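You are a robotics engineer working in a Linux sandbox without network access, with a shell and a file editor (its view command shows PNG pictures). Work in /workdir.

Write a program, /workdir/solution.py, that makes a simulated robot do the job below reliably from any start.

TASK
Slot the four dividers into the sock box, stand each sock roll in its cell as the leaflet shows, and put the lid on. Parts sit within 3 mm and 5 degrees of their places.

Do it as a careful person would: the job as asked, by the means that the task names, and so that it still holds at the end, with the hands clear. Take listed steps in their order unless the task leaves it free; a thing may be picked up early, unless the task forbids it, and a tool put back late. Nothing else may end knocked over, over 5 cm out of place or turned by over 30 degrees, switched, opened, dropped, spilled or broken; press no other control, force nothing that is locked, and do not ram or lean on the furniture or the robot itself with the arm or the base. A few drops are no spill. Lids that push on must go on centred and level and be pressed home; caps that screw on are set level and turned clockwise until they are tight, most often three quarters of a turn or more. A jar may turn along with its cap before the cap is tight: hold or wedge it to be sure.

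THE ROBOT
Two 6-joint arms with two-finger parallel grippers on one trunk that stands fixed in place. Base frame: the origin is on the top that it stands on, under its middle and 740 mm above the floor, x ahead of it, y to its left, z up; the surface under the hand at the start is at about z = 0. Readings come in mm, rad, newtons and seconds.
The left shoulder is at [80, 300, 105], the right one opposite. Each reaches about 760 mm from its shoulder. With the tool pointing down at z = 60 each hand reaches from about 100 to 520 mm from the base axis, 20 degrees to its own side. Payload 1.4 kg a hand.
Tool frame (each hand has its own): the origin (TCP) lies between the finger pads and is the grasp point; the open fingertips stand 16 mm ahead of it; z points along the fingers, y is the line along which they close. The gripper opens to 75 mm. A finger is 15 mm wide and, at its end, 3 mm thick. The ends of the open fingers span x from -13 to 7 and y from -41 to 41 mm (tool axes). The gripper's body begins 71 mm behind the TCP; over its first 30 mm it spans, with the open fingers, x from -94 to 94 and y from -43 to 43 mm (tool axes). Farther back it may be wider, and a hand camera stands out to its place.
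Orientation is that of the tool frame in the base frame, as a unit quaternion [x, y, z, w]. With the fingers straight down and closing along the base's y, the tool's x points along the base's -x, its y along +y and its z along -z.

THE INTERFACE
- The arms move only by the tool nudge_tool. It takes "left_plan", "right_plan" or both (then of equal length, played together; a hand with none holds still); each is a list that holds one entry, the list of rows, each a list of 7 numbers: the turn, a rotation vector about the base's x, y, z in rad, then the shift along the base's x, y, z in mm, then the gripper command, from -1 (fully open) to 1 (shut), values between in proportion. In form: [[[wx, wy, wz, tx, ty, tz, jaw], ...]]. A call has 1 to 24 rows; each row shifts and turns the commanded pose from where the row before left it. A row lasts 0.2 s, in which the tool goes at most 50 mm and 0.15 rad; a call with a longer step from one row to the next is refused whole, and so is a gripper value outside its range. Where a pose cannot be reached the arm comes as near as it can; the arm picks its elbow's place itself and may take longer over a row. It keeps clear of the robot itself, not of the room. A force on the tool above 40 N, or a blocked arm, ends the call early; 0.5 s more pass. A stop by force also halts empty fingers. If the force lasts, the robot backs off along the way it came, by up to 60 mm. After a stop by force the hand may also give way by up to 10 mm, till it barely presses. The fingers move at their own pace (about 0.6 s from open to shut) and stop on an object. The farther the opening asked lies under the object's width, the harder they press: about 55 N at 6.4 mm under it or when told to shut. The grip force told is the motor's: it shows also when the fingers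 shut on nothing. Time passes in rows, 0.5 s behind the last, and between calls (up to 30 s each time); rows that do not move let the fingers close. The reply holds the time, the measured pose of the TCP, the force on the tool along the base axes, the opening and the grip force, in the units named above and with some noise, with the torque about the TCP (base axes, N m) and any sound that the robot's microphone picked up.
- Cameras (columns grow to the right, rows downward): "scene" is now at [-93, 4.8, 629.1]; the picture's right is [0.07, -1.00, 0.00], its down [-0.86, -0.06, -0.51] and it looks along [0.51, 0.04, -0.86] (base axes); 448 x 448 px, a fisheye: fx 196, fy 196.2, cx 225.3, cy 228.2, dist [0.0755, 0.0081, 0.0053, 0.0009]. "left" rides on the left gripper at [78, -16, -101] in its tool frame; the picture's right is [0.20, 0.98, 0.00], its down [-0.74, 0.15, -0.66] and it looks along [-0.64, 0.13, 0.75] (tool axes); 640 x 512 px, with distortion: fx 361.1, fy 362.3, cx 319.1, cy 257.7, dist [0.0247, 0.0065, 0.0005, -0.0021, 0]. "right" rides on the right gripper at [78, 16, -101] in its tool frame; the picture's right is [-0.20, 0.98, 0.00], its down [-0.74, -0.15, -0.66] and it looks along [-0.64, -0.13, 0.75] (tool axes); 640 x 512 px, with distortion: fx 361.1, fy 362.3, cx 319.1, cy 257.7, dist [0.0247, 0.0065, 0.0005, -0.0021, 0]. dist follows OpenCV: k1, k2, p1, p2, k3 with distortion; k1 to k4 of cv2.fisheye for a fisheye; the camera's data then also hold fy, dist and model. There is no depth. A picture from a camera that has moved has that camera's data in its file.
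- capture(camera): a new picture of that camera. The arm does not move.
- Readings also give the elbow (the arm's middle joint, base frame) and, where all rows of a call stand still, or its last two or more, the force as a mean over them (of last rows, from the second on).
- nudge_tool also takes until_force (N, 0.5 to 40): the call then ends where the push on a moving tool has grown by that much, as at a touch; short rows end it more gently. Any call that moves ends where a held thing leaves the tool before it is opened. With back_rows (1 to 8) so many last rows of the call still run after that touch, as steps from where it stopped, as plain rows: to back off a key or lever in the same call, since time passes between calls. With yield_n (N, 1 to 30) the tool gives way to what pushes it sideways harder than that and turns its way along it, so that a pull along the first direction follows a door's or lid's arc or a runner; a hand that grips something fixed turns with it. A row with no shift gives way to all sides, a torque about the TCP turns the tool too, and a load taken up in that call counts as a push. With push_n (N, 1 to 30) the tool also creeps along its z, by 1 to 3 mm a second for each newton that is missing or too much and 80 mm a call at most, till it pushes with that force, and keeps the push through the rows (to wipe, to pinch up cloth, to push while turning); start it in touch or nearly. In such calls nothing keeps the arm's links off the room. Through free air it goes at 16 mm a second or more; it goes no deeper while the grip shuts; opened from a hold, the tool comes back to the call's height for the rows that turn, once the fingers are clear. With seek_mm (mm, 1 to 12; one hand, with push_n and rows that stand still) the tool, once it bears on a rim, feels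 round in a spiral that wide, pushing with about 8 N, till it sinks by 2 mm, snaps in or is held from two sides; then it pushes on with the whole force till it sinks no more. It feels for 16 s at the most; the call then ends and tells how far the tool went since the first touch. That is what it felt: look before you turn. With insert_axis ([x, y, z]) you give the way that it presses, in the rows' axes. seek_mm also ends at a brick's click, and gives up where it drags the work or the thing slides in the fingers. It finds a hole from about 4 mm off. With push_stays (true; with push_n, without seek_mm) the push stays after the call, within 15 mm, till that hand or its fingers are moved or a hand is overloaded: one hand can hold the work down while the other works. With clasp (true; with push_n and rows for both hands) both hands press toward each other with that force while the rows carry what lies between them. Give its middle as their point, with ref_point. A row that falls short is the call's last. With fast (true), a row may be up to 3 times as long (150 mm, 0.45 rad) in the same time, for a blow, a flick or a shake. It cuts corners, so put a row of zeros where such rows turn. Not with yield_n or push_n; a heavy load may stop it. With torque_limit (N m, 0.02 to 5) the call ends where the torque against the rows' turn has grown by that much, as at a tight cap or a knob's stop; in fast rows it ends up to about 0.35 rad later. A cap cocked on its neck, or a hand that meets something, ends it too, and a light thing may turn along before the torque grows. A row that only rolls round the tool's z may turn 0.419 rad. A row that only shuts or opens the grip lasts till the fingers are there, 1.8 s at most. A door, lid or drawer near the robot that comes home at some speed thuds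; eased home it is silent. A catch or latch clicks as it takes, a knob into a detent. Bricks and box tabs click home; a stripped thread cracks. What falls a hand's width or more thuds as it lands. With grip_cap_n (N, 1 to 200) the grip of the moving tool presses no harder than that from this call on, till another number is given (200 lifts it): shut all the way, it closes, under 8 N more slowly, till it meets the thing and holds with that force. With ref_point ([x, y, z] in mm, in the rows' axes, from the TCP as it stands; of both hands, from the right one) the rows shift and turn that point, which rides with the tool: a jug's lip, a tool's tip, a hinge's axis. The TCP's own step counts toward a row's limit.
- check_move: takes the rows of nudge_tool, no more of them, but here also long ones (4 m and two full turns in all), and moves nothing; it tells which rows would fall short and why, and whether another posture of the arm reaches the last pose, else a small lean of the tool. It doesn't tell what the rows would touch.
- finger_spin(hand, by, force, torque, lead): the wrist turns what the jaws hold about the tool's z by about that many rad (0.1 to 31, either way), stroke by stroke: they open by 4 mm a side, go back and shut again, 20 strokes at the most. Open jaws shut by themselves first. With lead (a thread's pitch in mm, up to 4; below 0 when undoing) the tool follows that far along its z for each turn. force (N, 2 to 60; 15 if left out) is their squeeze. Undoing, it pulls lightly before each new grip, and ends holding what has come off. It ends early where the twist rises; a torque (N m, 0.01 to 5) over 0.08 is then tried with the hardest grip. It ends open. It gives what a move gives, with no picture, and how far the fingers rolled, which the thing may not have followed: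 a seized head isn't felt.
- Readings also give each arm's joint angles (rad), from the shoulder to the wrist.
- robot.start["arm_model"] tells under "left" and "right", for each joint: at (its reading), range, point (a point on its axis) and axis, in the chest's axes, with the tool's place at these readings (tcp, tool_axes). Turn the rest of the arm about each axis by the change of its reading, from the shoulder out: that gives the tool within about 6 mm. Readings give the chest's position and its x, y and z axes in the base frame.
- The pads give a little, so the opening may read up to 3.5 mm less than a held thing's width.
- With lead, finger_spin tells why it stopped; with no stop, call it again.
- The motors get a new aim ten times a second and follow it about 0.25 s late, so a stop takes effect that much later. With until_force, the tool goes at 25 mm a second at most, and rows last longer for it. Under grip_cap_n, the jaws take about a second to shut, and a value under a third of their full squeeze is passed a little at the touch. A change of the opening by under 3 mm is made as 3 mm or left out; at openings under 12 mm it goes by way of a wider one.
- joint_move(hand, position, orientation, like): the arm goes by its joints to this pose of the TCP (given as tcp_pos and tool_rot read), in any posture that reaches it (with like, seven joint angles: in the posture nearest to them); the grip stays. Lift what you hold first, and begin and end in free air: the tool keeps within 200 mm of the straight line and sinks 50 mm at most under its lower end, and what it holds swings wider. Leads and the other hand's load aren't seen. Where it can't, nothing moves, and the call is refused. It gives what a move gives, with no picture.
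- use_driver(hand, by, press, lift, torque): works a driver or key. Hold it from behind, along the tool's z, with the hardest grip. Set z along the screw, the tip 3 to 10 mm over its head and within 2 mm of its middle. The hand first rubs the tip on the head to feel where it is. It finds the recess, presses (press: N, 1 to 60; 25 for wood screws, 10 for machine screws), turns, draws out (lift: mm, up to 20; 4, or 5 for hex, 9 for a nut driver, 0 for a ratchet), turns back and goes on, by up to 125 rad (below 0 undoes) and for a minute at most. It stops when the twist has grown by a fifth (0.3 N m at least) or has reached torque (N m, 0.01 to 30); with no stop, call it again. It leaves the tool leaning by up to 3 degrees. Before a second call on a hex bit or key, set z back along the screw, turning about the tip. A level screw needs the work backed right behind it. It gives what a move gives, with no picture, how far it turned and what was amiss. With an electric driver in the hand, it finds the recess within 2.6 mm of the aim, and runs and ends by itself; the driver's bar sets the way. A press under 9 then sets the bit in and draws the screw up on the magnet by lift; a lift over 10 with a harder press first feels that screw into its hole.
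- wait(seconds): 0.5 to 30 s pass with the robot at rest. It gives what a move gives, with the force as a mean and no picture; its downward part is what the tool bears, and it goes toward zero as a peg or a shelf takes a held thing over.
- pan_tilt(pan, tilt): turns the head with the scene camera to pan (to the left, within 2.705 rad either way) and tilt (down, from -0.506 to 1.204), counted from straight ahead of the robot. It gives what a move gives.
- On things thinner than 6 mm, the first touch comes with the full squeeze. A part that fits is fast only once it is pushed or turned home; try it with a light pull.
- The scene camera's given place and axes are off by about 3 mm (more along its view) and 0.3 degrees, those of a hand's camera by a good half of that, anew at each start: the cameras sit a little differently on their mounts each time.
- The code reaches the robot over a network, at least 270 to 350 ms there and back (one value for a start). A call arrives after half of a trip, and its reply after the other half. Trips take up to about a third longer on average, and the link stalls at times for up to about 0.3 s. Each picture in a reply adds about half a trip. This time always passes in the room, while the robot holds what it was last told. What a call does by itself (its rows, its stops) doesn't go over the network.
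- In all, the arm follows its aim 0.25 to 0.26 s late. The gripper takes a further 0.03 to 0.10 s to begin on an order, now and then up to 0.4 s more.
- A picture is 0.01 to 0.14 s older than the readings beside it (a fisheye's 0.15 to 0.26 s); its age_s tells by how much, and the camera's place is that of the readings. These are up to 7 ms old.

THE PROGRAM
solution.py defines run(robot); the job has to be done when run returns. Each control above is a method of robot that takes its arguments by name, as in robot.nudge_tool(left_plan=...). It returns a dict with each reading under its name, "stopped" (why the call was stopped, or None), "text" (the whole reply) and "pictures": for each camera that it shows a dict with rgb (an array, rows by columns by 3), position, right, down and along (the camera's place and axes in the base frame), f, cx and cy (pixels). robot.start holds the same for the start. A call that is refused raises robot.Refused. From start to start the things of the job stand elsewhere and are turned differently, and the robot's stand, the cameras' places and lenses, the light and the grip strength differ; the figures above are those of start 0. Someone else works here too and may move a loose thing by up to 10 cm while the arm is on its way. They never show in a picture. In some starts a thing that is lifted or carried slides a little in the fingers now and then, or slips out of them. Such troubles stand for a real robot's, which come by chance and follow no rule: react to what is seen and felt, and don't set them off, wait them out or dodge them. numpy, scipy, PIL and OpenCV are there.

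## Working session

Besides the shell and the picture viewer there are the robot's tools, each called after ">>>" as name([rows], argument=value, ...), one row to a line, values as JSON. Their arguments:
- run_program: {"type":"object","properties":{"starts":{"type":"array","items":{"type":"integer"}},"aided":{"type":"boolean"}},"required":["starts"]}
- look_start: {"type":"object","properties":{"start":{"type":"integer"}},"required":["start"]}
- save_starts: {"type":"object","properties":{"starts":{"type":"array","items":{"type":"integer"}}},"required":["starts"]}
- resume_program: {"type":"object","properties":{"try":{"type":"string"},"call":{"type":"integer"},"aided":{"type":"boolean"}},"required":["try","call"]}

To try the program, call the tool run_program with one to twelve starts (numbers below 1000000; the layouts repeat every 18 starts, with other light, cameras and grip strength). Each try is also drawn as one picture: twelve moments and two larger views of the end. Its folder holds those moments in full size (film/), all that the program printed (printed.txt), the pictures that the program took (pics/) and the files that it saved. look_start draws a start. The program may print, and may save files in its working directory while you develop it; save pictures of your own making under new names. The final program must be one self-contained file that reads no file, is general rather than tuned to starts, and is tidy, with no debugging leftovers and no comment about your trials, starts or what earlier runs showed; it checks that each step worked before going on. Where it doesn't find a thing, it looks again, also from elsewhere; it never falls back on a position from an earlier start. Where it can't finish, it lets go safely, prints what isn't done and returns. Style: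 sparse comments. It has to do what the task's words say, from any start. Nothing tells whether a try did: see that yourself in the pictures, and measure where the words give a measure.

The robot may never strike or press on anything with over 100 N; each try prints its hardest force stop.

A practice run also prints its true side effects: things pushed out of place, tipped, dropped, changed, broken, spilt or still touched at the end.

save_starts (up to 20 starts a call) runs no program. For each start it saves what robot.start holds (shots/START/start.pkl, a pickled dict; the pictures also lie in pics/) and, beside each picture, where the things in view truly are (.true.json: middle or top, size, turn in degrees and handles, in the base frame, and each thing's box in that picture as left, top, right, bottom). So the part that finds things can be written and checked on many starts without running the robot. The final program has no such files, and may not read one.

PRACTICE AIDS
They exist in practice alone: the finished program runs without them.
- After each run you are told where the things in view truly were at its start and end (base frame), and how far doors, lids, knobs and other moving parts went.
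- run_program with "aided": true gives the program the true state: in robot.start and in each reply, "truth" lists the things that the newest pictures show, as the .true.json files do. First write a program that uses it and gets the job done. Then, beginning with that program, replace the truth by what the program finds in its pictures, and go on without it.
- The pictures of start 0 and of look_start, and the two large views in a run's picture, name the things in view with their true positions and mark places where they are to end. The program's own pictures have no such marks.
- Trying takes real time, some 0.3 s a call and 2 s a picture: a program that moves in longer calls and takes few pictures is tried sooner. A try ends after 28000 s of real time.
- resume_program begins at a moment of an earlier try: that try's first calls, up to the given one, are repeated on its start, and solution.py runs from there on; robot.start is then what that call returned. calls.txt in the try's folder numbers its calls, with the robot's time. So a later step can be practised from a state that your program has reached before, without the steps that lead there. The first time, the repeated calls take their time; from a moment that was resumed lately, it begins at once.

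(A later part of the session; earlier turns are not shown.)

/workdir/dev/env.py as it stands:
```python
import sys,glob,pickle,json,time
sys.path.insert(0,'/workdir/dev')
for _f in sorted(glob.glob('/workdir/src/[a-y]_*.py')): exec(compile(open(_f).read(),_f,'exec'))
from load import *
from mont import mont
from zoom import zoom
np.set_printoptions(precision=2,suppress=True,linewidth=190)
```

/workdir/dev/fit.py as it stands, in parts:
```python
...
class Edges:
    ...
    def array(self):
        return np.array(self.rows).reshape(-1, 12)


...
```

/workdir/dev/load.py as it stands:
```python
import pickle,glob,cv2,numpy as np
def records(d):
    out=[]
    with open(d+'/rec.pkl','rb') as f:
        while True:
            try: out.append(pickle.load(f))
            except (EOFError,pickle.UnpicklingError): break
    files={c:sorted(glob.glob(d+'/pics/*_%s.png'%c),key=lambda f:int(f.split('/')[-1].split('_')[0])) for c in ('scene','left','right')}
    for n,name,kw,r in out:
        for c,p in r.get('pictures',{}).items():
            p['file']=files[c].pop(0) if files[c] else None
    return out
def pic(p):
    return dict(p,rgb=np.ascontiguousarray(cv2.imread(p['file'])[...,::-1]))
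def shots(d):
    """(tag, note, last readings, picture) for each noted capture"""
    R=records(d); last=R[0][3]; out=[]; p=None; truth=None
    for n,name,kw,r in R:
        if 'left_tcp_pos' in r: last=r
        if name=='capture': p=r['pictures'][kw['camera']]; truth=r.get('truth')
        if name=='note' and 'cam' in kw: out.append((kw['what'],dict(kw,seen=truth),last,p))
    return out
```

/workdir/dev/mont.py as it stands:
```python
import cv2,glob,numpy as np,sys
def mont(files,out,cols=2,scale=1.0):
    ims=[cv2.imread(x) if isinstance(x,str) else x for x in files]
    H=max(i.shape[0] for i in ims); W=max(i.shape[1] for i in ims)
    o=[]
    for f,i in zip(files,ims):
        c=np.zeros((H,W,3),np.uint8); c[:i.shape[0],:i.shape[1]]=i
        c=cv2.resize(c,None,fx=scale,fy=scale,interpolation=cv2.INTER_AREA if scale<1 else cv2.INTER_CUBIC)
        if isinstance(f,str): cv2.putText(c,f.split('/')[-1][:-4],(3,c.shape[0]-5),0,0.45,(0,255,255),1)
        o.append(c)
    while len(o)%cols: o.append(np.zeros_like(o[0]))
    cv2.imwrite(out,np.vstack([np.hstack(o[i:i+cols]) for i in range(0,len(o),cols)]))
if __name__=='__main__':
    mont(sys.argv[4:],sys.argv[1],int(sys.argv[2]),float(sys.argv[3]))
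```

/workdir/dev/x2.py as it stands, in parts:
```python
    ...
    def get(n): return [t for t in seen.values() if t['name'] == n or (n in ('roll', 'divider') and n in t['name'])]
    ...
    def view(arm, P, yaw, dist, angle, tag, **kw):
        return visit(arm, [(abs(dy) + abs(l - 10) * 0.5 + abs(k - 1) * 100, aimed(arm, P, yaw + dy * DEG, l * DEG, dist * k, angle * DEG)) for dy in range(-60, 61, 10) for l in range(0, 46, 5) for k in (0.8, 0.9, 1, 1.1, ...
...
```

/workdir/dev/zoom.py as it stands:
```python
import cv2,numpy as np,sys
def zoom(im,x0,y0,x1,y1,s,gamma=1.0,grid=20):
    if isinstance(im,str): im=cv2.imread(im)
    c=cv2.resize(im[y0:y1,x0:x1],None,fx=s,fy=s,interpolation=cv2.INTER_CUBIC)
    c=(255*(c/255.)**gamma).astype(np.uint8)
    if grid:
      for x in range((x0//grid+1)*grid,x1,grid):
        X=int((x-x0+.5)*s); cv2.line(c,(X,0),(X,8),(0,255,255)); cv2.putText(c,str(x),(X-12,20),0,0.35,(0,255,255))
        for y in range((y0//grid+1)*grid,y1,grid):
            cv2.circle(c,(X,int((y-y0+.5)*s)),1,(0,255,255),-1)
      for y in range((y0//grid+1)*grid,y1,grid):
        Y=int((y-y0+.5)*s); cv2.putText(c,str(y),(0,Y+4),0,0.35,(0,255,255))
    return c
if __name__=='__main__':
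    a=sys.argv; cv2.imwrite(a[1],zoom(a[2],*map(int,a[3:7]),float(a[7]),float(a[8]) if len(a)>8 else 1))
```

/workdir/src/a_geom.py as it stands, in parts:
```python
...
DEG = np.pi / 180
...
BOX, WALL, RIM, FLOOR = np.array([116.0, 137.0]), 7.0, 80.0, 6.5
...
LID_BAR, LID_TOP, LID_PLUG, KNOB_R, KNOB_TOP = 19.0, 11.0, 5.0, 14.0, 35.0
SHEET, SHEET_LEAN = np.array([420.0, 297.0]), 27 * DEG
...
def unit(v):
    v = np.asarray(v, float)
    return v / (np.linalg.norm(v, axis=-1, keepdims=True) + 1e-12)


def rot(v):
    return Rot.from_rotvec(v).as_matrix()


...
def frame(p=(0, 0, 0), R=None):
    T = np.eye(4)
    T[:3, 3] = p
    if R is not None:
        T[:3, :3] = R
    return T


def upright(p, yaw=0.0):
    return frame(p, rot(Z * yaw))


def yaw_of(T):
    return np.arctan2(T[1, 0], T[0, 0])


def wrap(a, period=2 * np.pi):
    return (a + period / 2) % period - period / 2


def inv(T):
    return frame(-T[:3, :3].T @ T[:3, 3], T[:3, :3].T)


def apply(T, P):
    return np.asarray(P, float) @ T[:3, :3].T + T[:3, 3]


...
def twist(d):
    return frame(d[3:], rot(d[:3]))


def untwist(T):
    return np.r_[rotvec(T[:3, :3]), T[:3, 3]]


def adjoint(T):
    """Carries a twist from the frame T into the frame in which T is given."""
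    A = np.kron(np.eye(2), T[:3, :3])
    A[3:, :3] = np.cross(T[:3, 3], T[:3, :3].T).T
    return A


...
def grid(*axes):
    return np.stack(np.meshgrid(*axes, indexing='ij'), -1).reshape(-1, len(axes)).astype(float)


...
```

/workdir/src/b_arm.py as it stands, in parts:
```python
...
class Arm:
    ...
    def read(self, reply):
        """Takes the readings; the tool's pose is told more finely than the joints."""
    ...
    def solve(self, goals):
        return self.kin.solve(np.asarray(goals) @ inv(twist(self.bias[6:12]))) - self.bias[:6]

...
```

>>> run_program(starts=[27,28,29,30,31,32,33,34,35], aided=true)

```text
start 27: the program ran to its end; ended at 105 s after 54 calls; force stops 0; side effects: none; picture: runs/014_start27/film.png
truly, at the start (base frame, mm): long divider middle [157.0, 593.0, 24.0], turned -84.0 degrees; short divider middle [194.0, 590.0, 32.0], turned -90.0 degrees; long divider middle [296.0, 589.0, 32.0], turned -90.0 degrees; short divider middle [228.0, 590.0, 32.0], turned -90.0 degrees; black sock roll middle [338.0, -117.0, 32.0], turned 106.0 degrees; grey sock roll middle [256.0, -130.0, 32.0], turned -34.0 degrees; white sock roll middle [483.0, -50.0, 32.0], turned -110.0 degrees; blue sock roll middle [191.0, -43.0, 32.0], turned 16.0 degrees; green sock roll middle [391.0, -8.0, 32.0], turned -48.0 degrees; teal sock roll middle [347.0, 85.0, 32.0], turned 108.0 degrees; red sock roll middle [167.0, 89.0, 32.0], turned -54.0 degrees; yellow sock roll middle [370.0, -226.0, 32.0], turned 24.0 degrees; pink sock roll middle [504.0, 179.0, 32.0], turned -148.0 degrees; sock box lid middle [459.0, 595.0, 18.0], turned -83.0 degrees; sock box middle [325.0, 280.0, 40.0], turned -90.0 degrees; leaflet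 middle [675.0, 159.0, 133.0], turned -88.0 degrees
truly, at the end (base frame, mm): long divider middle [157.0, 593.0, 24.0], turned -84.0 degrees; short divider middle [194.0, 590.0, 32.0], turned -90.0 degrees; black sock roll middle [338.0, -117.0, 32.0], turned 106.0 degrees; grey sock roll middle [256.0, -130.0, 32.0], turned -34.0 degrees; white sock roll middle [483.0, -50.0, 32.0], turned -110.0 degrees; blue sock roll middle [191.0, -43.0, 32.0], turned 16.0 degrees; green sock roll middle [391.0, -8.0, 32.0], turned -48.0 degrees; teal sock roll middle [347.0, 85.0, 32.0], turned 108.0 degrees; red sock roll middle [167.0, 89.0, 32.0], turned -54.0 degrees; yellow sock roll middle [370.0, -226.0, 32.0], turned 24.0 degrees; pink sock roll middle [504.0, 179.0, 32.0], turned -148.0 degrees; sock box lid middle [459.0, 595.0, 18.0], turned -83.0 degrees; sock box middle [325.0, 280.0, 40.0], turned -90.0 degrees
['black sock roll', 'blue sock roll', 'green sock roll', 'grey sock roll', 'leaflet', 'long divider', 'long divider', 'pink sock roll', 'red sock roll', 'short divider', 'short divider', 'sock box', 'sock box lid', 'teal sock roll', 'white sock roll', 'yellow sock roll']
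rolls 9

start 28: the program ran to its end; ended at 112 s after 54 calls; force stops 0; side effects: none; picture: runs/014_start28/film.png
truly, at the start (base frame, mm): long divider middle [330.0, 601.0, 24.0], turned -84.0 degrees; short divider middle [194.0, 590.0, 32.0], turned -90.0 degrees; long divider middle [296.0, 590.0, 32.0], turned -90.0 degrees; short divider middle [228.0, 590.0, 32.0], turned -90.0 degrees; black sock roll middle [172.0, 91.0, 32.0], turned 50.0 degrees; grey sock roll middle [272.0, -90.0, 32.0], turned 95.0 degrees; white sock roll middle [435.0, -2.0, 32.0], turned 104.0 degrees; blue sock roll middle [200.0, -3.0, 32.0], turned -44.0 degrees; green sock roll middle [348.0, -252.0, 32.0], turned 132.0 degrees; teal sock roll middle [332.0, 36.0, 32.0], turned 160.0 degrees; red sock roll middle [497.0, 181.0, 32.0], turned -23.0 degrees; yellow sock roll middle [474.0, -131.0, 32.0], turned -42.0 degrees; pink sock roll middle [63.0, -155.0, 32.0], turned 103.0 degrees; sock box lid middle [536.0, 694.0, 18.0], turned 162.0 degrees; sock box middle [325.0, 280.0, 40.0], turned -90.0 degrees; leaflet middle [675.0, 229.0, 133.0], turned -88.0 degrees
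truly, at the end (base frame, mm): long divider middle [330.0, 601.0, 24.0], turned -84.0 degrees; short divider middle [194.0, 590.0, 32.0], turned -90.0 degrees; long divider middle [296.0, 590.0, 32.0], turned -90.0 degrees; black sock roll middle [172.0, 91.0, 32.0], turned 50.0 degrees; grey sock roll middle [272.0, -90.0, 32.0], turned 95.0 degrees; white sock roll middle [435.0, -2.0, 32.0], turned 104.0 degrees; blue sock roll middle [200.0, -3.0, 32.0], turned -44.0 degrees; green sock roll middle [348.0, -252.0, 32.0], turned 132.0 degrees; teal sock roll middle [332.0, 36.0, 32.0], turned 160.0 degrees; red sock roll middle [497.0, 181.0, 32.0], turned -23.0 degrees; yellow sock roll middle [474.0, -131.0, 32.0], turned -42.0 degrees; pink sock roll middle [63.0, -155.0, 32.0], turned 103.0 degrees; sock box lid middle [536.0, 694.0, 18.0], turned 162.0 degrees; sock box middle [325.0, 280.0, 40.0], turned -90.0 degrees
['black sock roll', 'blue sock roll', 'green sock roll', 'grey sock roll', 'leaflet', 'long divider', 'long divider', 'pink sock roll', 'red sock roll', 'short divider', 'short divider', 'sock box', 'sock box lid', 'teal sock roll', 'white sock roll', 'yellow sock roll']
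rolls 9

start 29: the program ran to its end; ended at 109 s after 53 calls; force stops 0; side effects: none; picture: runs/014_start29/film.png
truly, at the start (base frame, mm): long divider middle [346.0, 539.0, 24.0], turned -84.0 degrees; short divider middle [194.0, 540.0, 32.0], turned -90.0 degrees; long divider middle [296.0, 540.0, 32.0], turned -90.0 degrees; short divider middle [228.0, 540.0, 32.0], turned -90.0 degrees; black sock roll middle [185.0, 2.0, 32.0], turned 30.0 degrees; grey sock roll middle [143.0, 143.0, 32.0], turned 52.0 degrees; white sock roll middle [492.0, 205.0, 32.0], turned 101.0 degrees; blue sock roll middle [276.0, 24.0, 32.0], turned -54.0 degrees; green sock roll middle [426.0, -205.0, 32.0], turned 54.0 degrees; teal sock roll middle [264.0, -136.0, 32.0], turned 127.0 degrees; red sock roll middle [127.0, -218.0, 32.0], turned -57.0 degrees; yellow sock roll middle [86.0, -90.0, 32.0], turned -78.0 degrees; pink sock roll middle [425.0, -120.0, 32.0], turned 94.0 degrees; sock box lid middle [524.0, 545.0, 18.0], turned 85.0 degrees; sock box middle [325.0, 230.0, 40.0], turned -90.0 degrees; leaflet middle [659.0, 146.0, 133.0], turned -90.0 degrees
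truly, at the end (base frame, mm): long divider middle [346.0, 539.0, 24.0], turned -84.0 degrees; short divider middle [194.0, 540.0, 32.0], turned -90.0 degrees; long divider middle [296.0, 540.0, 32.0], turned -90.0 degrees; short divider middle [228.0, 540.0, 32.0], turned -90.0 degrees; black sock roll middle [185.0, 2.0, 32.0], turned 30.0 degrees; grey sock roll middle [143.0, 143.0, 32.0], turned 52.0 degrees; white sock roll middle [492.0, 205.0, 32.0], turned 101.0 degrees; blue sock roll middle [276.0, 24.0, 32.0], turned -54.0 degrees; green sock roll middle [426.0, -205.0, 32.0], turned 54.0 degrees; teal sock roll middle [264.0, -136.0, 32.0], turned 127.0 degrees; red sock roll middle [127.0, -218.0, 32.0], turned -57.0 degrees; yellow sock roll middle [86.0, -90.0, 32.0], turned -78.0 degrees; pink sock roll middle [425.0, -120.0, 32.0], turned 94.0 degrees; sock box lid middle [524.0, 545.0, 18.0], turned 85.0 degrees
['black sock roll', 'blue sock roll', 'green sock roll', 'grey sock roll', 'leaflet', 'long divider', 'long divider', 'pink sock roll', 'red sock roll', 'short divider', 'short divider', 'sock box', 'sock box lid', 'teal sock roll', 'white sock roll', 'yellow sock roll']
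roll right arm stopped: out of reach
rolls 8

start 30: the program ran to its end; ended at 104 s after 54 calls; force stops 0; side effects: none; picture: runs/014_start30/film.png
truly, at the start (base frame, mm): long divider middle [262.0, 490.0, 32.0], turned -90.0 degrees; short divider middle [194.0, 490.0, 32.0], turned -90.0 degrees; long divider middle [157.0, 491.0, 24.0], turned -92.0 degrees; short divider middle [228.0, 490.0, 32.0], turned -90.0 degrees; black sock roll middle [293.0, -5.0, 32.0], turned 154.0 degrees; grey sock roll middle [362.0, -195.0, 32.0], turned -162.0 degrees; white sock roll middle [464.0, 2.0, 32.0], turned 94.0 degrees; blue sock roll middle [386.0, -300.0, 32.0], turned -34.0 degrees; green sock roll middle [521.0, -259.0, 32.0], turned -139.0 degrees; teal sock roll middle [246.0, -116.0, 32.0], turned 81.0 degrees; red sock roll middle [498.0, 267.0, 32.0], turned 111.0 degrees; yellow sock roll middle [329.0, -96.0, 32.0], turned -103.0 degrees; pink sock roll middle [494.0, -117.0, 32.0], turned -122.0 degrees; sock box lid middle [590.0, 507.0, 18.0], turned 84.0 degrees; sock box middle [325.0, 180.0, 40.0], turned -90.0 degrees; leaflet middle [674.0, 120.0, 133.0], turned -90.0 degrees
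truly, at the end (base frame, mm): long divider middle [262.0, 490.0, 32.0], turned -90.0 degrees; short divider middle [194.0, 490.0, 32.0], turned -90.0 degrees; long divider middle [157.0, 491.0, 24.0], turned -92.0 degrees; short divider middle [228.0, 490.0, 32.0], turned -90.0 degrees; black sock roll middle [293.0, -5.0, 32.0], turned 154.0 degrees; grey sock roll middle [362.0, -195.0, 32.0], turned -162.0 degrees; white sock roll middle [464.0, 2.0, 32.0], turned 94.0 degrees; blue sock roll middle [386.0, -300.0, 32.0], turned -34.0 degrees; green sock roll middle [521.0, -259.0, 32.0], turned -139.0 degrees; teal sock roll middle [246.0, -116.0, 32.0], turned 81.0 degrees; red sock roll middle [498.0, 267.0, 32.0], turned 111.0 degrees; yellow sock roll middle [329.0, -96.0, 32.0], turned -103.0 degrees; pink sock roll middle [494.0, -117.0, 32.0], turned -122.0 degrees; sock box lid middle [590.0, 507.0, 18.0], turned 84.0 degrees
['black sock roll', 'blue sock roll', 'green sock roll', 'grey sock roll', 'leaflet', 'long divider', 'long divider', 'pink sock roll', 'red sock roll', 'short divider', 'short divider', 'sock box', 'sock box lid', 'teal sock roll', 'white sock roll', 'yellow sock roll']
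rolls 9

start 31: the program ran to its end; ended at 107 s after 54 calls; force stops 0; side effects: none; picture: runs/014_start31/film.png
truly, at the start (base frame, mm): long divider middle [138.0, 542.0, 24.0], turned -95.0 degrees; short divider middle [194.0, 590.0, 32.0], turned -90.0 degrees; long divider middle [334.0, 623.0, 24.0], turned -84.0 degrees; short divider middle [228.0, 590.0, 32.0], turned -90.0 degrees; black sock roll middle [237.0, -58.0, 32.0], turned -150.0 degrees; grey sock roll middle [111.0, -71.0, 32.0], turned 86.0 degrees; white sock roll middle [446.0, 74.0, 32.0], turned -89.0 degrees; blue sock roll middle [360.0, -131.0, 32.0], turned 72.0 degrees; green sock roll middle [581.0, -108.0, 32.0], turned -8.0 degrees; teal sock roll middle [212.0, 85.0, 32.0], turned 91.0 degrees; red sock roll middle [492.0, 152.0, 32.0], turned 2.0 degrees; yellow sock roll middle [328.0, 50.0, 32.0], turned 86.0 degrees; pink sock roll middle [490.0, -241.0, 32.0], turned 104.0 degrees; sock box lid middle [578.0, 638.0, 18.0], turned -139.0 degrees; sock box middle [325.0, 280.0, 40.0], turned -90.0 degrees; leaflet middle [648.0, 196.0, 133.0], turned -91.0 degrees
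truly, at the end (base frame, mm): long divider middle [138.0, 542.0, 24.0], turned -95.0 degrees; long divider middle [334.0, 623.0, 24.0], turned -84.0 degrees; black sock roll middle [237.0, -58.0, 32.0], turned -150.0 degrees; grey sock roll middle [111.0, -71.0, 32.0], turned 86.0 degrees; white sock roll middle [446.0, 74.0, 32.0], turned -89.0 degrees; blue sock roll middle [360.0, -131.0, 32.0], turned 72.0 degrees; green sock roll middle [581.0, -108.0, 32.0], turned -8.0 degrees; teal sock roll middle [212.0, 85.0, 32.0], turned 91.0 degrees; red sock roll middle [492.0, 152.0, 32.0], turned 2.0 degrees; yellow sock roll middle [328.0, 50.0, 32.0], turned 86.0 degrees; pink sock roll middle [490.0, -241.0, 32.0], turned 104.0 degrees; sock box lid middle [578.0, 638.0, 18.0], turned -139.0 degrees
['black sock roll', 'blue sock roll', 'green sock roll', 'grey sock roll', 'leaflet', 'long divider', 'long divider', 'pink sock roll', 'red sock roll', 'short divider', 'short divider', 'sock box', 'sock box lid', 'teal sock roll', 'white sock roll', 'yellow sock roll']
rolls 9

start 32: the program ran to its end; ended at 103 s after 54 calls; force stops 0; side effects: none; picture: runs/014_start32/film.png
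truly, at the start (base frame, mm): long divider middle [262.0, 540.0, 32.0], turned -90.0 degrees; short divider middle [194.0, 540.0, 32.0], turned -90.0 degrees; long divider middle [304.0, 535.0, 32.0], turned -85.0 degrees; short divider middle [228.0, 540.0, 32.0], turned -90.0 degrees; black sock roll middle [76.0, -110.0, 32.0], turned -137.0 degrees; grey sock roll middle [108.0, 81.0, 32.0], turned 9.0 degrees; white sock roll middle [369.0, -121.0, 32.0], turned 33.0 degrees; blue sock roll middle [201.0, 4.0, 32.0], turned -144.0 degrees; green sock roll middle [487.0, -216.0, 32.0], turned -130.0 degrees; teal sock roll middle [387.0, -12.0, 32.0], turned -133.0 degrees; red sock roll middle [503.0, 192.0, 32.0], turned -5.0 degrees; yellow sock roll middle [204.0, -86.0, 32.0], turned -48.0 degrees; pink sock roll middle [482.0, 115.0, 32.0], turned 87.0 degrees; sock box lid middle [517.0, 628.0, 18.0], turned 34.0 degrees; sock box middle [325.0, 230.0, 40.0], turned -90.0 degrees; leaflet middle [660.0, 157.0, 133.0], turned -87.0 degrees
truly, at the end (base frame, mm): long divider middle [262.0, 540.0, 32.0], turned -90.0 degrees; long divider middle [304.0, 535.0, 32.0], turned -85.0 degrees; black sock roll middle [76.0, -110.0, 32.0], turned -137.0 degrees; grey sock roll middle [108.0, 81.0, 32.0], turned 9.0 degrees; white sock roll middle [369.0, -121.0, 32.0], turned 33.0 degrees; blue sock roll middle [201.0, 4.0, 32.0], turned -144.0 degrees; green sock roll middle [487.0, -216.0, 32.0], turned -130.0 degrees; teal sock roll middle [387.0, -12.0, 32.0], turned -133.0 degrees; red sock roll middle [503.0, 192.0, 32.0], turned -5.0 degrees; yellow sock roll middle [204.0, -86.0, 32.0], turned -48.0 degrees; pink sock roll middle [482.0, 115.0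, 32.0], turned 87.0 degrees; sock box lid middle [517.0, 628.0, 18.0], turned 34.0 degrees; leaflet middle [660.0, 157.0, 133.0], turned -87.0 degrees
['black sock roll', 'blue sock roll', 'green sock roll', 'grey sock roll', 'leaflet', 'long divider', 'long divider', 'pink sock roll', 'red sock roll', 'short divider', 'short divider', 'sock box', 'sock box lid', 'teal sock roll', 'white sock roll', 'yellow sock roll']
rolls 9

start 33: the program ran to its end; ended at 110 s after 52 calls; force stops 0; side effects: none; picture: runs/014_start33/film.png
truly, at the start (base frame, mm): long divider middle [157.0, 405.0, 24.0], turned -86.0 degrees; short divider middle [194.0, 390.0, 32.0], turned -90.0 degrees; long divider middle [336.0, 369.0, 24.0], turned -91.0 degrees; short divider middle [228.0, 390.0, 32.0], turned -90.0 degrees; black sock roll middle [296.0, -205.0, 32.0], turned -151.0 degrees; grey sock roll middle [606.0, -298.0, 32.0], turned 142.0 degrees; white sock roll middle [316.0, -321.0, 32.0], turned 142.0 degrees; blue sock roll middle [460.0, -338.0, 32.0], turned 119.0 degrees; green sock roll middle [460.0, -131.0, 32.0], turned 101.0 degrees; teal sock roll middle [243.0, -108.0, 32.0], turned 99.0 degrees; red sock roll middle [503.0, 113.0, 32.0], turned 26.0 degrees; yellow sock roll middle [26.0, -136.0, 32.0], turned 26.0 degrees; pink sock roll middle [159.0, 70.0, 32.0], turned 161.0 degrees; sock box lid middle [527.0, 430.0, 18.0], turned 100.0 degrees; sock box middle [325.0, 80.0, 40.0], turned -90.0 degrees; leaflet middle [674.0, 20.0, 133.0], turned -90.0 degrees
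truly, at the end (base frame, mm): long divider middle [157.0, 405.0, 24.0], turned -86.0 degrees; short divider middle [194.0, 390.0, 32.0], turned -90.0 degrees; long divider middle [336.0, 369.0, 24.0], turned -91.0 degrees; short divider middle [228.0, 390.0, 32.0], turned -90.0 degrees; black sock roll middle [296.0, -205.0, 32.0], turned -151.0 degrees; grey sock roll middle [606.0, -298.0, 32.0], turned 142.0 degrees; white sock roll middle [316.0, -321.0, 32.0], turned 142.0 degrees; blue sock roll middle [460.0, -338.0, 32.0], turned 119.0 degrees; green sock roll middle [460.0, -131.0, 32.0], turned 101.0 degrees; teal sock roll middle [243.0, -108.0, 32.0], turned 99.0 degrees; red sock roll middle [503.0, 113.0, 32.0], turned 26.0 degrees; yellow sock roll middle [26.0, -136.0, 32.0], turned 26.0 degrees; pink sock roll middle [159.0, 70.0, 32.0], turned 161.0 degrees; sock box lid middle [527.0, 430.0, 18.0], turned 100.0 degrees; leaflet middle [674.0, 20.0, 133.0], turned -90.0 degrees; sock box middle [325.0, 80.0, 40.0], turned -90.0 degrees
['black sock roll', 'blue sock roll', 'green sock roll', 'grey sock roll', 'leaflet', 'long divider', 'long divider', 'pink sock roll', 'red sock roll', 'short divider', 'short divider', 'sock box', 'sock box lid', 'teal sock roll', 'white sock roll', 'yellow sock roll']
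no pose divider {'truth': {'name': 'long divider', 'centre': [157.0, 405.0, 24.0], 'size': [258.0, 4.0, 48.0], 'yaw': -86.0, 'tilt': 0, 'foot_top_z': [0.0, 48.0]}}
rolls 9

start 34: the program ran to its end; ended at 106 s after 49 calls; force stops 0; side effects: none; picture: runs/014_start34/film.png
truly, at the start (base frame, mm): long divider middle [532.0, 444.0, 32.0], turned -135.0 degrees; short divider middle [484.0, 492.0, 32.0], turned -135.0 degrees; long divider middle [613.0, 428.0, 24.0], turned -119.0 degrees; short divider middle [508.0, 468.0, 32.0], turned -135.0 degrees; black sock roll middle [108.0, 87.0, 32.0], turned -92.0 degrees; grey sock roll middle [-61.0, -71.0, 32.0], turned -18.0 degrees; white sock roll middle [288.0, -30.0, 32.0], turned 155.0 degrees; blue sock roll middle [364.0, -90.0, 32.0], turned -143.0 degrees; green sock roll middle [221.0, -79.0, 32.0], turned 65.0 degrees; teal sock roll middle [201.0, -198.0, 32.0], turned 18.0 degrees; red sock roll middle [565.0, 136.0, 32.0], turned -159.0 degrees; yellow sock roll middle [20.0, 169.0, 32.0], turned 74.0 degrees; pink sock roll middle [123.0, -160.0, 32.0], turned 179.0 degrees; sock box lid middle [783.0, 250.0, 18.0], turned -20.0 degrees; leaflet middle [498.0, -181.0, 133.0], turned -134.0 degrees; sock box middle [357.0, 180.0, 40.0], turned -135.0 degrees
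truly, at the end (base frame, mm): long divider middle [532.0, 444.0, 32.0], turned -135.0 degrees; short divider middle [484.0, 492.0, 32.0], turned -135.0 degrees; long divider middle [613.0, 428.0, 24.0], turned -119.0 degrees; short divider middle [508.0, 468.0, 32.0], turned -135.0 degrees; black sock roll middle [108.0, 87.0, 32.0], turned -92.0 degrees; grey sock roll middle [-61.0, -71.0, 32.0], turned -18.0 degrees; white sock roll middle [288.0, -30.0, 32.0], turned 155.0 degrees; blue sock roll middle [364.0, -90.0, 32.0], turned -143.0 degrees; green sock roll middle [221.0, -79.0, 32.0], turned 65.0 degrees; teal sock roll middle [201.0, -198.0, 32.0], turned 18.0 degrees; red sock roll middle [565.0, 136.0, 32.0], turned -159.0 degrees; yellow sock roll middle [20.0, 169.0, 32.0], turned 74.0 degrees; pink sock roll middle [123.0, -160.0, 32.0], turned 179.0 degrees; sock box lid middle [783.0, 250.0, 18.0], turned -20.0 degrees; leaflet middle [498.0, -181.0, 133.0], turned -134.0 degrees
['black sock roll', 'blue sock roll', 'green sock roll', 'grey sock roll', 'leaflet', 'long divider', 'long divider', 'pink sock roll', 'red sock roll', 'short divider', 'short divider', 'sock box', 'sock box lid', 'teal sock roll', 'white sock roll', 'yellow sock roll']
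no pose lid {'truth': {'name': 'sock box lid', 'centre': [783.0, 250.0, 18.0], 'size': [274.0, 232.0, 35.0], 'yaw': -20.0, 'tilt': 0, 'foot_top_z': [0.0, 35.0]}}
no pose roll {'truth': {'name': 'grey sock roll', 'centre': [-61.0, -71.0, 32.0], 'size': [48.0, 48.0, 64.0], 'yaw': -18.0, 'tilt': 0, 'foot_top_z': [0.0, 64.0]}}
roll no free way for the right arm
rolls 7

start 35: the program ran to its end; ended at 108 s after 54 calls; force stops 0; side effects: none; picture: runs/014_start35/film.png
truly, at the start (base frame, mm): long divider middle [262.0, 580.0, 32.0], turned -90.0 degrees; short divider middle [194.0, 590.0, 32.0], turned -90.0 degrees; long divider middle [327.0, 594.0, 24.0], turned -91.0 degrees; short divider middle [228.0, 590.0, 32.0], turned -90.0 degrees; black sock roll middle [296.0, -39.0, 32.0], turned -79.0 degrees; grey sock roll middle [218.0, -90.0, 32.0], turned 119.0 degrees; white sock roll middle [502.0, 199.0, 32.0], turned -99.0 degrees; blue sock roll middle [370.0, -199.0, 32.0], turned -148.0 degrees; green sock roll middle [493.0, -82.0, 32.0], turned -79.0 degrees; teal sock roll middle [267.0, 93.0, 32.0], turned 153.0 degrees; red sock roll middle [385.0, 24.0, 32.0], turned -103.0 degrees; yellow sock roll middle [145.0, 239.0, 32.0], turned 23.0 degrees; pink sock roll middle [80.0, 97.0, 32.0], turned -115.0 degrees; sock box lid middle [490.0, 688.0, 18.0], turned -83.0 degrees; sock box middle [325.0, 280.0, 40.0], turned -90.0 degrees; leaflet middle [667.0, 194.0, 133.0], turned -92.0 degrees
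truly, at the end (base frame, mm): long divider middle [327.0, 594.0, 24.0], turned -91.0 degrees; black sock roll middle [296.0, -39.0, 32.0], turned -79.0 degrees; grey sock roll middle [218.0, -90.0, 32.0], turned 119.0 degrees; white sock roll middle [502.0, 199.0, 32.0], turned -99.0 degrees; blue sock roll middle [370.0, -199.0, 32.0], turned -148.0 degrees; green sock roll middle [493.0, -82.0, 32.0], turned -79.0 degrees; teal sock roll middle [267.0, 93.0, 32.0], turned 153.0 degrees; red sock roll middle [385.0, 24.0, 32.0], turned -103.0 degrees; yellow sock roll middle [145.0, 239.0, 32.0], turned 23.0 degrees; pink sock roll middle [80.0, 97.0, 32.0], turned -115.0 degrees; sock box lid middle [490.0, 688.0, 18.0], turned -83.0 degrees; sock box middle [325.0, 280.0, 40.0], turned -90.0 degrees
['black sock roll', 'blue sock roll', 'green sock roll', 'grey sock roll', 'leaflet', 'long divider', 'long divider', 'pink sock roll', 'red sock roll', 'short divider', 'short divider', 'sock box', 'sock box lid', 'teal sock roll', 'white sock roll', 'yellow sock roll']
roll left arm stopped: out of reach
roll right arm stopped: out of reach
rolls 8
```

```bash
cd /workdir && cat > dev/t1.py <<'E'
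exec(open('/workdir/dev/env.py').read())
for d in sorted(glob.glob('runs/01[34]_*')):
    for n,name,kw,r in records(d):
        t=r.get('text','')
        if 'out of reach' in t or r.get('stopped'):
            h='left' if 'left_plan' in kw else 'right'
            print(d,n,[l for l in t.split('\n') if 'reach' in l],r['stopped'],r[h+'_tcp_pos'],r[h+'_joint angles'],r[h+'_elbow'])
E
python3 dev/t1.py
```

```text
runs/013_start21 52 ["right hand out of reach, approached as far as the arm can: row 5 (row 5: the arm would meet the robot's body; short by 4.0 mm and 0.0 rad)"] None [126.8, -245.8, 126.7] [0.682, -0.639, 0.0, 2.238, 1.457, 1.573, 0.0] [-46.9, -387.0, 317.0]
runs/013_start24 32 ["left hand out of reach, approached as far as the arm can: row 14 (row 14: the arm would meet the robot's body; short by 5.0 mm and 0.0 rad)"] None [137.8, 316.4, 130.2] [-0.213, -0.674, 0.0, 2.236, 1.482, 1.566, -0.007] [-81.0, 269.0, 310.8]
runs/014_start29 53 ["right hand out of reach, approached as far as the arm can: row 10 (row 10: the arm would meet the robot's body; short by 4.0 mm and 0.0 rad)"] None [111.7, -237.1, 125.8] [0.867, -0.653, 0.0, 2.248, 1.466, 1.562, -0.005] [-31.2, -407.0, 314.7]
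runs/014_start35 32 ["left hand out of reach, approached as far as the arm can: row 21 (row 21: the arm would meet the robot's body; short by 6.0 mm and 0.017 rad)"] None [129.4, 250.3, 127.1] [0.604, -0.648, 0.0, 2.239, 1.457, 1.562, -0.003] [-55.0, 379.0, 316.0]
runs/014_start35 50 ['right hand out of reach, approached as far as the arm can: row 5 (row 5: the arm would meet the other arm; short by 19.0 mm and 0.035 rad)'] None [152.0, 206.0, 134.7] [1.391, 0.799, 0.0, 0.686, 1.203, 1.573, 0.005] [97.1, -93.9, 289.0]
```

```bash
cd /workdir && cat > src/c_view.py <<'E'


# ---------------------------------------------------------------- pictures

class View:
    """A picture with its lens; T is the camera's frame."""

    def __init__(self, picture):
        self.rgb = cv2.GaussianBlur(np.asarray(picture['rgb'], np.float32), (0, 0), 0.6) + 4
        self.size = np.array(self.rgb.shape[1::-1])
        self.f, self.c = np.array([picture['f'], picture.get('fy', picture['f'])]), np.array([picture['cx'], picture['cy']])
        self.k = np.r_[picture.get('dist', []), np.zeros(5)]
        self.fisheye = picture.get('model') == 'fisheye'
        self.T = frame(picture['position'], Rot.from_matrix(np.array([picture[a] for a in ('right', 'down', 'along')]).T).as_matrix())
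        self.free = np.ones(self.rgb.shape[:2], np.uint8)
        self.balance(np.median(self.rgb[::4, ::4], (0, 1)).mean())

    def balance(self, table):
        """Makes the channels, with the table's colour as zero."""
        self.tone = np.log(self.rgb / np.float32(table))
        self.light = np.log(self.rgb @ np.float32([0.4, 0.45, 0.15]) / np.float32(np.mean(table)))
        self.warm = self.tone[..., 0] - self.tone[..., 2]
        self.channels = np.stack([self.warm, self.light])

    def pixels(self, P):
        """Pixels of points in the camera's frame."""
        x, y, z = np.moveaxis(P, -1, 0)
        k = self.k
        if self.fisheye:
            r = np.hypot(x, y) + 1e-9
            t = np.minimum(np.arctan2(r, z), 1.5)
            s = t * np.polyval([*k[3::-1], 1], t * t) / r
            return np.stack([x * s, y * s], -1) * self.f + self.c
        z = np.maximum(z, 0.3 * np.hypot(x, y) + 1e-6)
        x, y = x / z, y / z
        r2 = x * x + y * y
        s = np.polyval([k[4], k[1], k[0], 1], np.minimum(r2, 2))
        return np.stack([x * s + 2 * k[2] * x * y + k[3] * (r2 + 2 * x * x), y * s + 2 * k[3] * x * y + k[2] * (r2 + 2 * y * y)], -1) * self.f + self.c

    def project(self, P):
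        return self.pixels(apply(inv(self.T), P))

    def at(self, image, uv):
        flat = uv.reshape(-1, uv.shape[-2], 2).astype(np.float32)
        return cv2.remap(image, flat, None, cv2.INTER_LINEAR).reshape(uv.shape[:-1] + image.shape[2:])

    def sample(self, image, P):
        """An image's values at points of the room, and whether these are in sight."""
        uv = self.project(P)
        return self.at(image, uv), self.at(self.free, uv) > 0

    def hide(self, P, pad=3):
        """Marks the outline of points in the camera's frame as covered."""
        hull = cv2.convexHull(np.clip(self.pixels(P), -9999, 9999).round().astype(np.int32))
        cv2.fillConvexPoly(self.free, hull, 0)
        cv2.polylines(self.free, [hull], True, 0, 2 * pad + 1)
E
cat > dev/t1.py <<'E'
exec(open('/workdir/dev/env.py').read())
DS=sorted(glob.glob('runs/01[34]_*'))
C={}
for d in DS:
    things=[r for r in records(d) if r[1]=='note'][-1][2]['things']
    tag,note,last,p=shots(d)[1]
    v=View(pic(p))
    t,ok=v.sample(v.rgb,grid(np.arange(80,500,8),np.arange(-280,200,8),[0]))
    tab=np.median(t,0); v.balance(tab)
    C.setdefault('table',[]).append(tab)
    for t in things:
        c=np.array(t['centre'])
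        if 'roll' in t['name']:
            P=c*[1,1,0]+np.r_[grid([-10,0,10],[-10,0,10],[64]),grid([-6,6],[-6,6],[40])]
        elif t['name']=='sock box': P=c*[1,1,0]+grid([-80,0,80],[-80,0,80],[80])
        else: continue
        tone=v.sample(v.tone,P)[0]
        m=np.median(tone,0); C.setdefault(t['name'],[]).append([m.mean(),m[0]-m[1],m[2]-m[1]])
for k,v in C.items():
    v=np.array(v); print('%-18s'%k,np.median(v,0),v.std(0),v.min(0),v.max(0))
E
python3 dev/t1.py
```

```text
table              [107.97 103.7   97.45] [13.41 11.88 10.6 ] [90.13 88.47 82.83] [141.92 135.69 126.25]
black sock roll    [-0.8   0.02  0.02] [0.03 0.02 0.05] [-0.84 -0.02 -0.  ] [-0.74  0.04  0.19]
grey sock roll     [-0.02  0.01  0.01] [0.05 0.02 0.05] [-0.17 -0.04 -0.01] [0.06 0.01 0.17]
white sock roll    [ 0.43  0.03 -0.04] [0.13 0.02 0.05] [-0.14 -0.02 -0.07] [0.5  0.04 0.14]
blue sock roll     [-0.31 -0.28  0.43] [0.03 0.02 0.05] [-0.37 -0.31  0.39] [-0.27 -0.25  0.58]
green sock roll    [-0.41 -0.4  -0.34] [0.05 0.03 0.05] [-0.51 -0.45 -0.39] [-0.32 -0.35 -0.17]
teal sock roll     [-0.27 -0.62  0.01] [0.03 0.04 0.05] [-0.33 -0.66 -0.01] [-0.18 -0.5   0.16]
red sock roll      [-0.41  0.79 -0.04] [0.03 0.04 0.05] [-0.46  0.7  -0.1 ] [-0.37  0.86  0.12]
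yellow sock roll   [ 0.    0.17 -0.87] [0.03 0.02 0.06] [-0.06  0.13 -0.93] [ 0.04  0.2  -0.69]
pink sock roll     [0.22 0.38 0.11] [0.04 0.02 0.05] [0.11 0.33 0.09] [0.27 0.41 0.27]
sock box           [-0.1   0.29 -0.51] [0.07 0.05 0.05] [-0.21  0.21 -0.57] [ 0.07  0.38 -0.38]
```

```bash
cd /workdir && python3 - <<'E'
s=open('src/c_view.py').read()
a=s.index("    def balance"); b=s.index("    def pixels")
s=s[:a]+'''    def balance(self, table):
        """Measures colours against the table's: tone holds the logs of brightness, red to green and blue to green."""
        r, g, b = np.moveaxis(self.rgb / np.float32(table), -1, 0)
        self.light = (r + g + 0.5 * b) / 2.5
        self.channels = np.stack([r - b, self.light], -1)
        self.tone = np.log(np.stack([np.cbrt(r * g * b), r / g, b / g], -1))
        warm = self.tone[..., 1] - self.tone[..., 2]
        self.wood = np.clip((warm - 0.25) / 0.25, 0, 1) * (self.tone[..., 1] < 0.75 * warm) * (self.tone[..., 1] > 0.1)

'''+s[b:]
s+='''

WARM, LIGHT, ANY = range(3)


def edge(a, b, side, channel, step=5.0, weight=1.0):
    """Rows of point, tangent, the side on which the channel is higher, that channel and a weight."""
    a, b = np.asarray(a, float), np.asarray(b, float)
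    n = max(1, round(np.linalg.norm(b - a) / step))
    return np.c_[a + np.outer((np.arange(n) + 0.5) / n, b - a), np.tile([*unit(b - a), *side, channel, weight], (n, 1))]


def sides(half):
    """Outward normal, tangent, distance and half length of a rectangle's sides."""
    return [(s * u, t, a, b) for u, t, (a, b) in ((X, Y, half), (Y, X, half[::-1])) for s in (1, -1)]


def profiles(view, E, T, reach):
    """Contrast across each edge point in sight, and how its pixel moves across the edge with a twist of T."""
    P = apply(T, E[:, :3])
    uv = view.pixels(P)
    keep = (P[:, 2] > 20) & (uv > 3).all(1) & (uv < view.size - 4).all(1)
    E, P, uv = E[keep], P[keep], uv[keep]
    if not len(E):
        return E, uv, np.zeros((0, 2 * reach + 1)), np.zeros(0, bool), np.zeros((0, 6))
    t = unit(view.pixels(P + E[:, 3:6] @ T[:3, :3].T) - uv)
    n = t @ [[0, 1], [-1, 0]]
    n *= np.where(((view.pixels(P + E[:, 6:9] @ T[:3, :3].T) - uv) * n).sum(1) < 0, -1, 1)[:, None]
    across = uv[:, None] + np.arange(-reach - 1, reach + 2)[:, None] * n[:, None]
    value = sum(view.at(view.channels, across + s * t[:, None]) for s in (-2, 0, 2)) / 3
    g = (value[:, 2:] - value[:, :-2]) / (uniform_filter1d(value[..., 1], 9, axis=1)[:, 1:-1, None] + 0.1)
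    g = np.choose(E[:, 9:10].astype(int), [g[..., 0], g[..., 1], np.linalg.norm(g, axis=2)])
    free = view.at(view.free, across[:, 1:-1]) > 0
    J = np.stack([((view.pixels(apply(T @ twist(d), E[:, :3])) - uv) * n).sum(1) / d.sum() for d in np.diag([1e-4] * 3 + [0.02] * 3)], 1)
    return E, uv, g * free, free.all(1), J


class Fit:
    """Fits a model's edges, from the frame T with the covariance C; model(eye) lists the edges seen from eye."""

    def __init__(self, view, model, T, C, search=50):
        self.T, self.C, self.hits, self.share, self.strain = T, C, 0, 0.0, 0.0
        start, prior, d = inv(view.T) @ T, np.linalg.inv(C), np.zeros(6)

        def look(reach):
            T = start @ twist(d)
            return profiles(view, model(inv(T)[:3, 3]), T, reach)

        if search:
            E, _, g, _, J = look(search)
            if len(E) < 8:
                return
            rng, S, strength = np.random.default_rng(0), 1.5 * C, np.tanh(np.maximum(g, 0) / 0.1).astype(np.float32)
            for blur in np.geomspace(max(search / 8, 1.5), 1, 8):
                soft = cv2.GaussianBlur(strength, (0, 1), blur) * np.sqrt(blur) * E[:, 10:11]
                D = rng.multivariate_normal(d, S, 1200, method='cholesky')
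                k = np.clip((D @ J.T).round().astype(int) + search, 0, 2 * search)
                best = D[np.argsort(0.5 * ((D @ prior) * D).sum(1) - soft[np.arange(len(E)), k].sum(1))[:60]]
                d, S = best[:20].mean(0), 1.3 * np.cov(best.T) + 1e-4 * C
        for reach in (2, 2, 2) if view.fisheye else (6, 4, 3, 3, 2):
            E, uv, g, free, J = look(reach + 1)
            if free.sum() < 8:
                return
            k = 1 + np.argmax(g[:, 1:-1] * np.exp(-0.25 * np.linspace(-1, 1, 2 * reach + 1) ** 2), 1)
            a, b, c = (g[np.arange(len(g)), k + i] for i in (-1, 0, 1))
            good = free & (b > 0.025) & (b >= np.maximum(a, c))
            off = k - reach - 1 + np.clip(0.5 * (a - c) / np.minimum(a - 2 * b + c, -1e-6), -0.5, 0.5)
            step = np.zeros(6)
            for _ in range(6):
                w = good * E[:, 10] * np.minimum(b / 0.1, 1) ** 2 / (1 + ((off - J @ step) / (0.3 * reach)) ** 2) ** 2 / 0.8 ** 2
                H = J.T @ (J * w[:, None])
                step = np.linalg.solve(H + prior, J.T @ (w * off) - prior @ d)
            d = untwist(twist(d) @ twist(step))
        self.edges, self.uv, self.free, self.hit = E, uv, free, good & (np.abs(off - J @ step) < 1)
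        self.T, self.C, self.d, self.H = T @ twist(d), np.linalg.inv(H + prior), d, H
        self.hits, self.share, self.strain = self.hit.sum(), self.hit.sum() / free.sum(), d @ prior @ d
'''
open('src/c_view.py','w').write(s)
E
cat > src/d_find.py <<'E'


# ---------------------------------------------------------------- finding things

# Tones of the socks, as View.tone measures them.
SOCKS = {'black': (-0.8, 0.02, 0.02), 'grey': (-0.02, 0.01, 0.0), 'white': (0.45, 0.03, -0.04),
         'blue': (-0.31, -0.28, 0.43), 'green': (-0.41, -0.4, -0.34), 'teal': (-0.27, -0.62, 0.01),
         'red': (-0.41, 0.79, -0.04), 'yellow': (0.0, 0.17, -0.87), 'pink': (0.22, 0.38, 0.11)}
MAP_X, MAP_Y = np.arange(-240, 960, 4.0), np.arange(-640, 1000, 4.0)
MAP = grid(MAP_X, MAP_Y).reshape(len(MAP_X), len(MAP_Y), 2)


def level(P, z):
    return np.concatenate([P[..., :2], np.full(P.shape[:-1] + (1,), z)], -1)


def outline(half, z, step=12.0):
    return np.concatenate([edge(u * a - t * b + z * Z, u * a + t * b + z * Z, u, 0, step)[:, :3] for u, t, a, b in sides(half)])


def ring(radius, z, n=16):
    a = np.arange(n) * 2 * np.pi / n
    return np.c_[radius * np.cos(a), radius * np.sin(a), np.full(n, z)]


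def match(view, image, inside, outside, yaws=(0.0,)):
    """For each yaw, a map of the table: the image's mean at a shape's inside points less that at its outside points."""
    points = np.r_[inside, outside]
    weights = np.r_[np.full(len(inside), 1 / len(inside)), np.full(len(outside), -1 / len(outside))]
    half = int(np.linalg.norm(points[:, :2], axis=1).max() / 4) + 1
    score = np.zeros((len(yaws), *MAP.shape[:2]), np.float32)
    for z in np.unique(points[:, 2]):
        value, free = view.sample(image, level(MAP, z))
        plane, on = np.float32((value - 0.5) * free), points[:, 2] == z
        for k, yaw in enumerate(yaws):
            kernel = np.zeros((2 * half + 1,) * 2, np.float32)
            np.add.at(kernel, tuple(((points[on] @ rot(Z * yaw).T)[:, :2] / 4).round().astype(int).T + half), weights[on])
            score[k] += cv2.filter2D(plane, -1, kernel, borderType=cv2.BORDER_CONSTANT)
    return score


def best_match(score, yaws):
    k, i, j = np.unravel_index(score.argmax(), score.shape)
    return upright([*MAP[i, j], 0], yaws[k]), score.max()


def flat(turn, shift, rise=0.5):
    """Covariance for a thing that stands on the table."""
    return np.diag(np.array([0.1 * DEG, 0.1 * DEG, turn * DEG, shift, shift, rise]) ** 2)


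def levelled(T, z=0.0):
    return upright([T[0, 3], T[1, 3], z], yaw_of(T))


def box_outline(eye):
    return np.concatenate([edge(u * a - t * (b - 5) + Z * z, u * a + t * (b - 5) + Z * z, -u, WARM, 8)
                           for u, t, a, b in sides(BOX) for z in [RIM if eye @ u < a else 0]])


def find_box(view):
    yaws = np.arange(-90, 90, 4) * DEG
    T, score = best_match(match(view, view.wood, np.r_[outline(BOX - 7, 0), outline(BOX - 7, RIM), outline(BOX / 2, RIM)],
                                np.r_[outline(BOX + 45, 0), outline(BOX + 25, RIM)], yaws), yaws)
    fit = Fit(view, box_outline, T, flat(3, 8), 8)
    if score > 0.4 and fit.share > 0.5:
        T = levelled(fit.T)
        return T if T[:3, 0] @ T[:3, 3] > 0 else T @ upright([0, 0, 0], np.pi)


def lid_edges(eye):
    """The lid's frame has its origin under the plug."""
    E = []
    for u, t, a, b in sides(BOX):
        z = Z * (LID_TOP if eye @ u < a else LID_PLUG)
        E.append(edge(u * a - t * (b - 4) + z, u * a + t * (b - 4) + z, -u, WARM))
        a, b = a - LID_BAR, b - LID_BAR - 4
        E.append(edge(u * a - t * b + Z * LID_TOP, u * a + t * b + Z * LID_TOP, u, WARM))
    return np.concatenate(E)


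def find_lid(view):
    yaws = np.arange(-90, 90, 3) * DEG
    T, score = best_match(match(view, view.wood, outline(BOX - LID_BAR / 2, LID_TOP),
                                np.r_[outline(BOX - 35, LID_TOP), outline(BOX + 14, LID_TOP)], yaws), yaws)
    fit = Fit(view, lid_edges, T, flat(2, 5), 4)
    if score > 0.35 and fit.share > 0.4:
        return levelled(fit.T)


def sheet_edges(eye):
    """The leaflet's frame has its origin at the middle of its lower edge, z up the sheet and y to its left."""
    w, h = SHEET[0] / 2, SHEET[1]
    return np.r_[edge(-Y * w, Y * w, Z, LIGHT), edge(Z * h - Y * w, Z * h + Y * w, -Z, LIGHT),
                 edge(Y * w, Y * w + Z * h, -Y, LIGHT), edge(-Y * w, Z * h - Y * w, Y, LIGHT)]


def find_sheet(view, box):
    lean = frame(R=rot(Y * SHEET_LEAN))
    inside = apply(lean, np.r_[grid([0], np.arange(-200, 201, 20), [9]), grid([0], [-203, 203], [40, 80, 120])])
    outside = np.r_[grid([-12], np.arange(-200, 201, 20), [0]), apply(lean, grid([0], [-222, 222], [9, 40, 80, 120]))]
    yaws = yaw_of(box) + np.arange(-40, 41, 2) * DEG
    score = match(view, np.clip((view.light - 1.1) / 0.4, 0, 1) * (view.wood < 0.5), inside, outside, yaws)
    T, score = best_match(score * (apply(inv(box), level(MAP, 0))[..., 0] > BOX[0]), yaws)
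    C = adjoint(inv(lean)) @ flat(1.5, 5) @ adjoint(inv(lean)).T + np.diag([0, 2 * DEG, 0, 0, 0, 0]) ** 2
    fit = Fit(view, sheet_edges, T @ lean, C, 6)
    if score > 0.4:
        return fit.T
E
cat > dev/t2.py <<'E'
exec(open('/workdir/dev/env.py').read())
DS=sorted(glob.glob('runs/01[34]_*'))
def scene(d,k=1):
    tag,note,last,p=shots(d)[k]
    v=View(pic(p))
    t,ok=v.sample(v.rgb,grid(np.arange(60,260,8),np.arange(-200,150,8),[0])); v.balance(np.median(t,0)); v.last=last
    return v
def truth(d): return [r for r in records(d) if r[1]=='note'][-1][2]['things']
def tp(things,n):
    t=[t for t in things if t['name']==n][0]; return upright([*t['centre'][:2],0],t['yaw']*DEG+np.pi/2)
def dif(A,B): return 'none' if A is None else '%s %5.1f'%((A-B)[:3,3].round(1),wrap(yaw_of(A)-yaw_of(B),np.pi)/DEG)
if __name__=='__main__':
  for d in DS:
    th=truth(d); v=scene(d,int(sys.argv[1])); t0=time.time()
    B=find_box(v); Ld=find_lid(v); S=find_sheet(v,B)
    print(d[-2:],'box',dif(B,tp(th,'sock box')),'lid',dif(Ld,tp(th,'sock box lid')),'sheet',dif(S,tp(th,'leaflet')@frame([-94,0,0])),'%.1f'%(np.arctan2(-S[2,0],S[2,2])/DEG),'t %.1f'%(time.time()-t0))
E
python3 dev/t2.py 1
```

```text
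18 box [0.6 4.2 0. ]   0.3 lid [1.1 9.2 0. ]   0.9 sheet [3.9 3.  0.1]   0.5 26.0 t 1.4
19 box [3.4 4.  0. ]   0.1 lid [7.4 7.3 0. ]   0.1 sheet [4.5 4.8 0.2]  -0.5 26.7 t 1.3
20 box [4.6 4.9 0. ]  -0.4 lid [ 8.5 10.7  0. ]   0.0 sheet [6.2 2.5 0.1]  -0.4 26.3 t 1.3
21 box [-1.   4.5  0. ]   0.2 lid [1.2 1.7 0. ]   0.2 sheet [2.4 5.  0.8]  -1.3 27.1 t 1.3
22 box [-3.6  4.1  0. ]   0.7 lid [-3.1  4.   0. ]  -0.6 sheet [-5.9  3.4  0.3]   0.2 28.8 t 1.3
23 box [6.7 4.1 0. ]  -0.1 lid [10.9  7.3  0. ]  -0.3 sheet [11.2  1.1  0.4]   0.7 26.5 t 1.3
24 box [3.3 5.4 0. ]   0.2 lid [ 6.9 10.8  0. ]   0.5 sheet [5.6 3.8 0.2]   0.0 26.0 t 1.3
25 box [3.5 1.3 0. ]   0.1 lid [3.6 1.7 0. ]   0.1 sheet [3.7 1.3 0.2]   0.3 27.9 t 1.3
26 box [5.5 4.2 0. ]   0.1 lid [ 8.8 10.9  0. ]   0.2 sheet [21.5 -2.6  0.3]   2.4 24.2 t 1.4
27 box [9.5 4.4 0. ]  -0.5 lid [17.9 11.7  0. ]  -0.4 sheet [16.5 -0.9  0.1]  -0.4 23.7 t 1.5
28 box [3.5 4.1 0. ]   0.0 lid [6. 6. 0.]   0.3 sheet [3.4 3.3 0.2]  -0.0 27.6 t 1.5
29 box [-3.1  7.   0. ]   0.3 lid [-2.   7.5  0. ]   0.4 sheet [-1.9  4.4  0.2]   0.5 26.9 t 1.5
30 box [5.  2.4 0. ]   0.2 lid [7.3 7.5 0. ]   0.8 sheet [8.5 0.4 0.2]   0.4 25.3 t 1.5
31 box [-2.3 -2.3  0. ]  -0.2 lid [-1.  -2.2  0. ]   0.0 sheet [ 9.9 -4.8  0.4]  -0.0 25.5 t 1.5
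32 box [4.  6.2 0. ]   0.0 lid [8.8 8.5 0. ]  -0.8 sheet [6.3 3.1 0.2]  -0.5 26.0 t 1.5
33 box [-3.4 -2.4  0. ]  -0.2 lid [-0.7 -3.8  0. ]  -0.1 sheet [-2.4 -2.5  0.4]  -0.3 28.9 t 1.4
34 box [ 5.8 -0.9  0. ]   0.2 lid [9.2 0.7 0. ]  -0.2 sheet [ 7.  -8.5  0.4]   2.4 28.7 t 1.5
35 box [1.7 6.9 0. ]   0.0 lid [ 5.2 11.7  0. ]  -0.5 sheet [4.2 3.4 0.1]  -0.4 25.7 t 1.4
```

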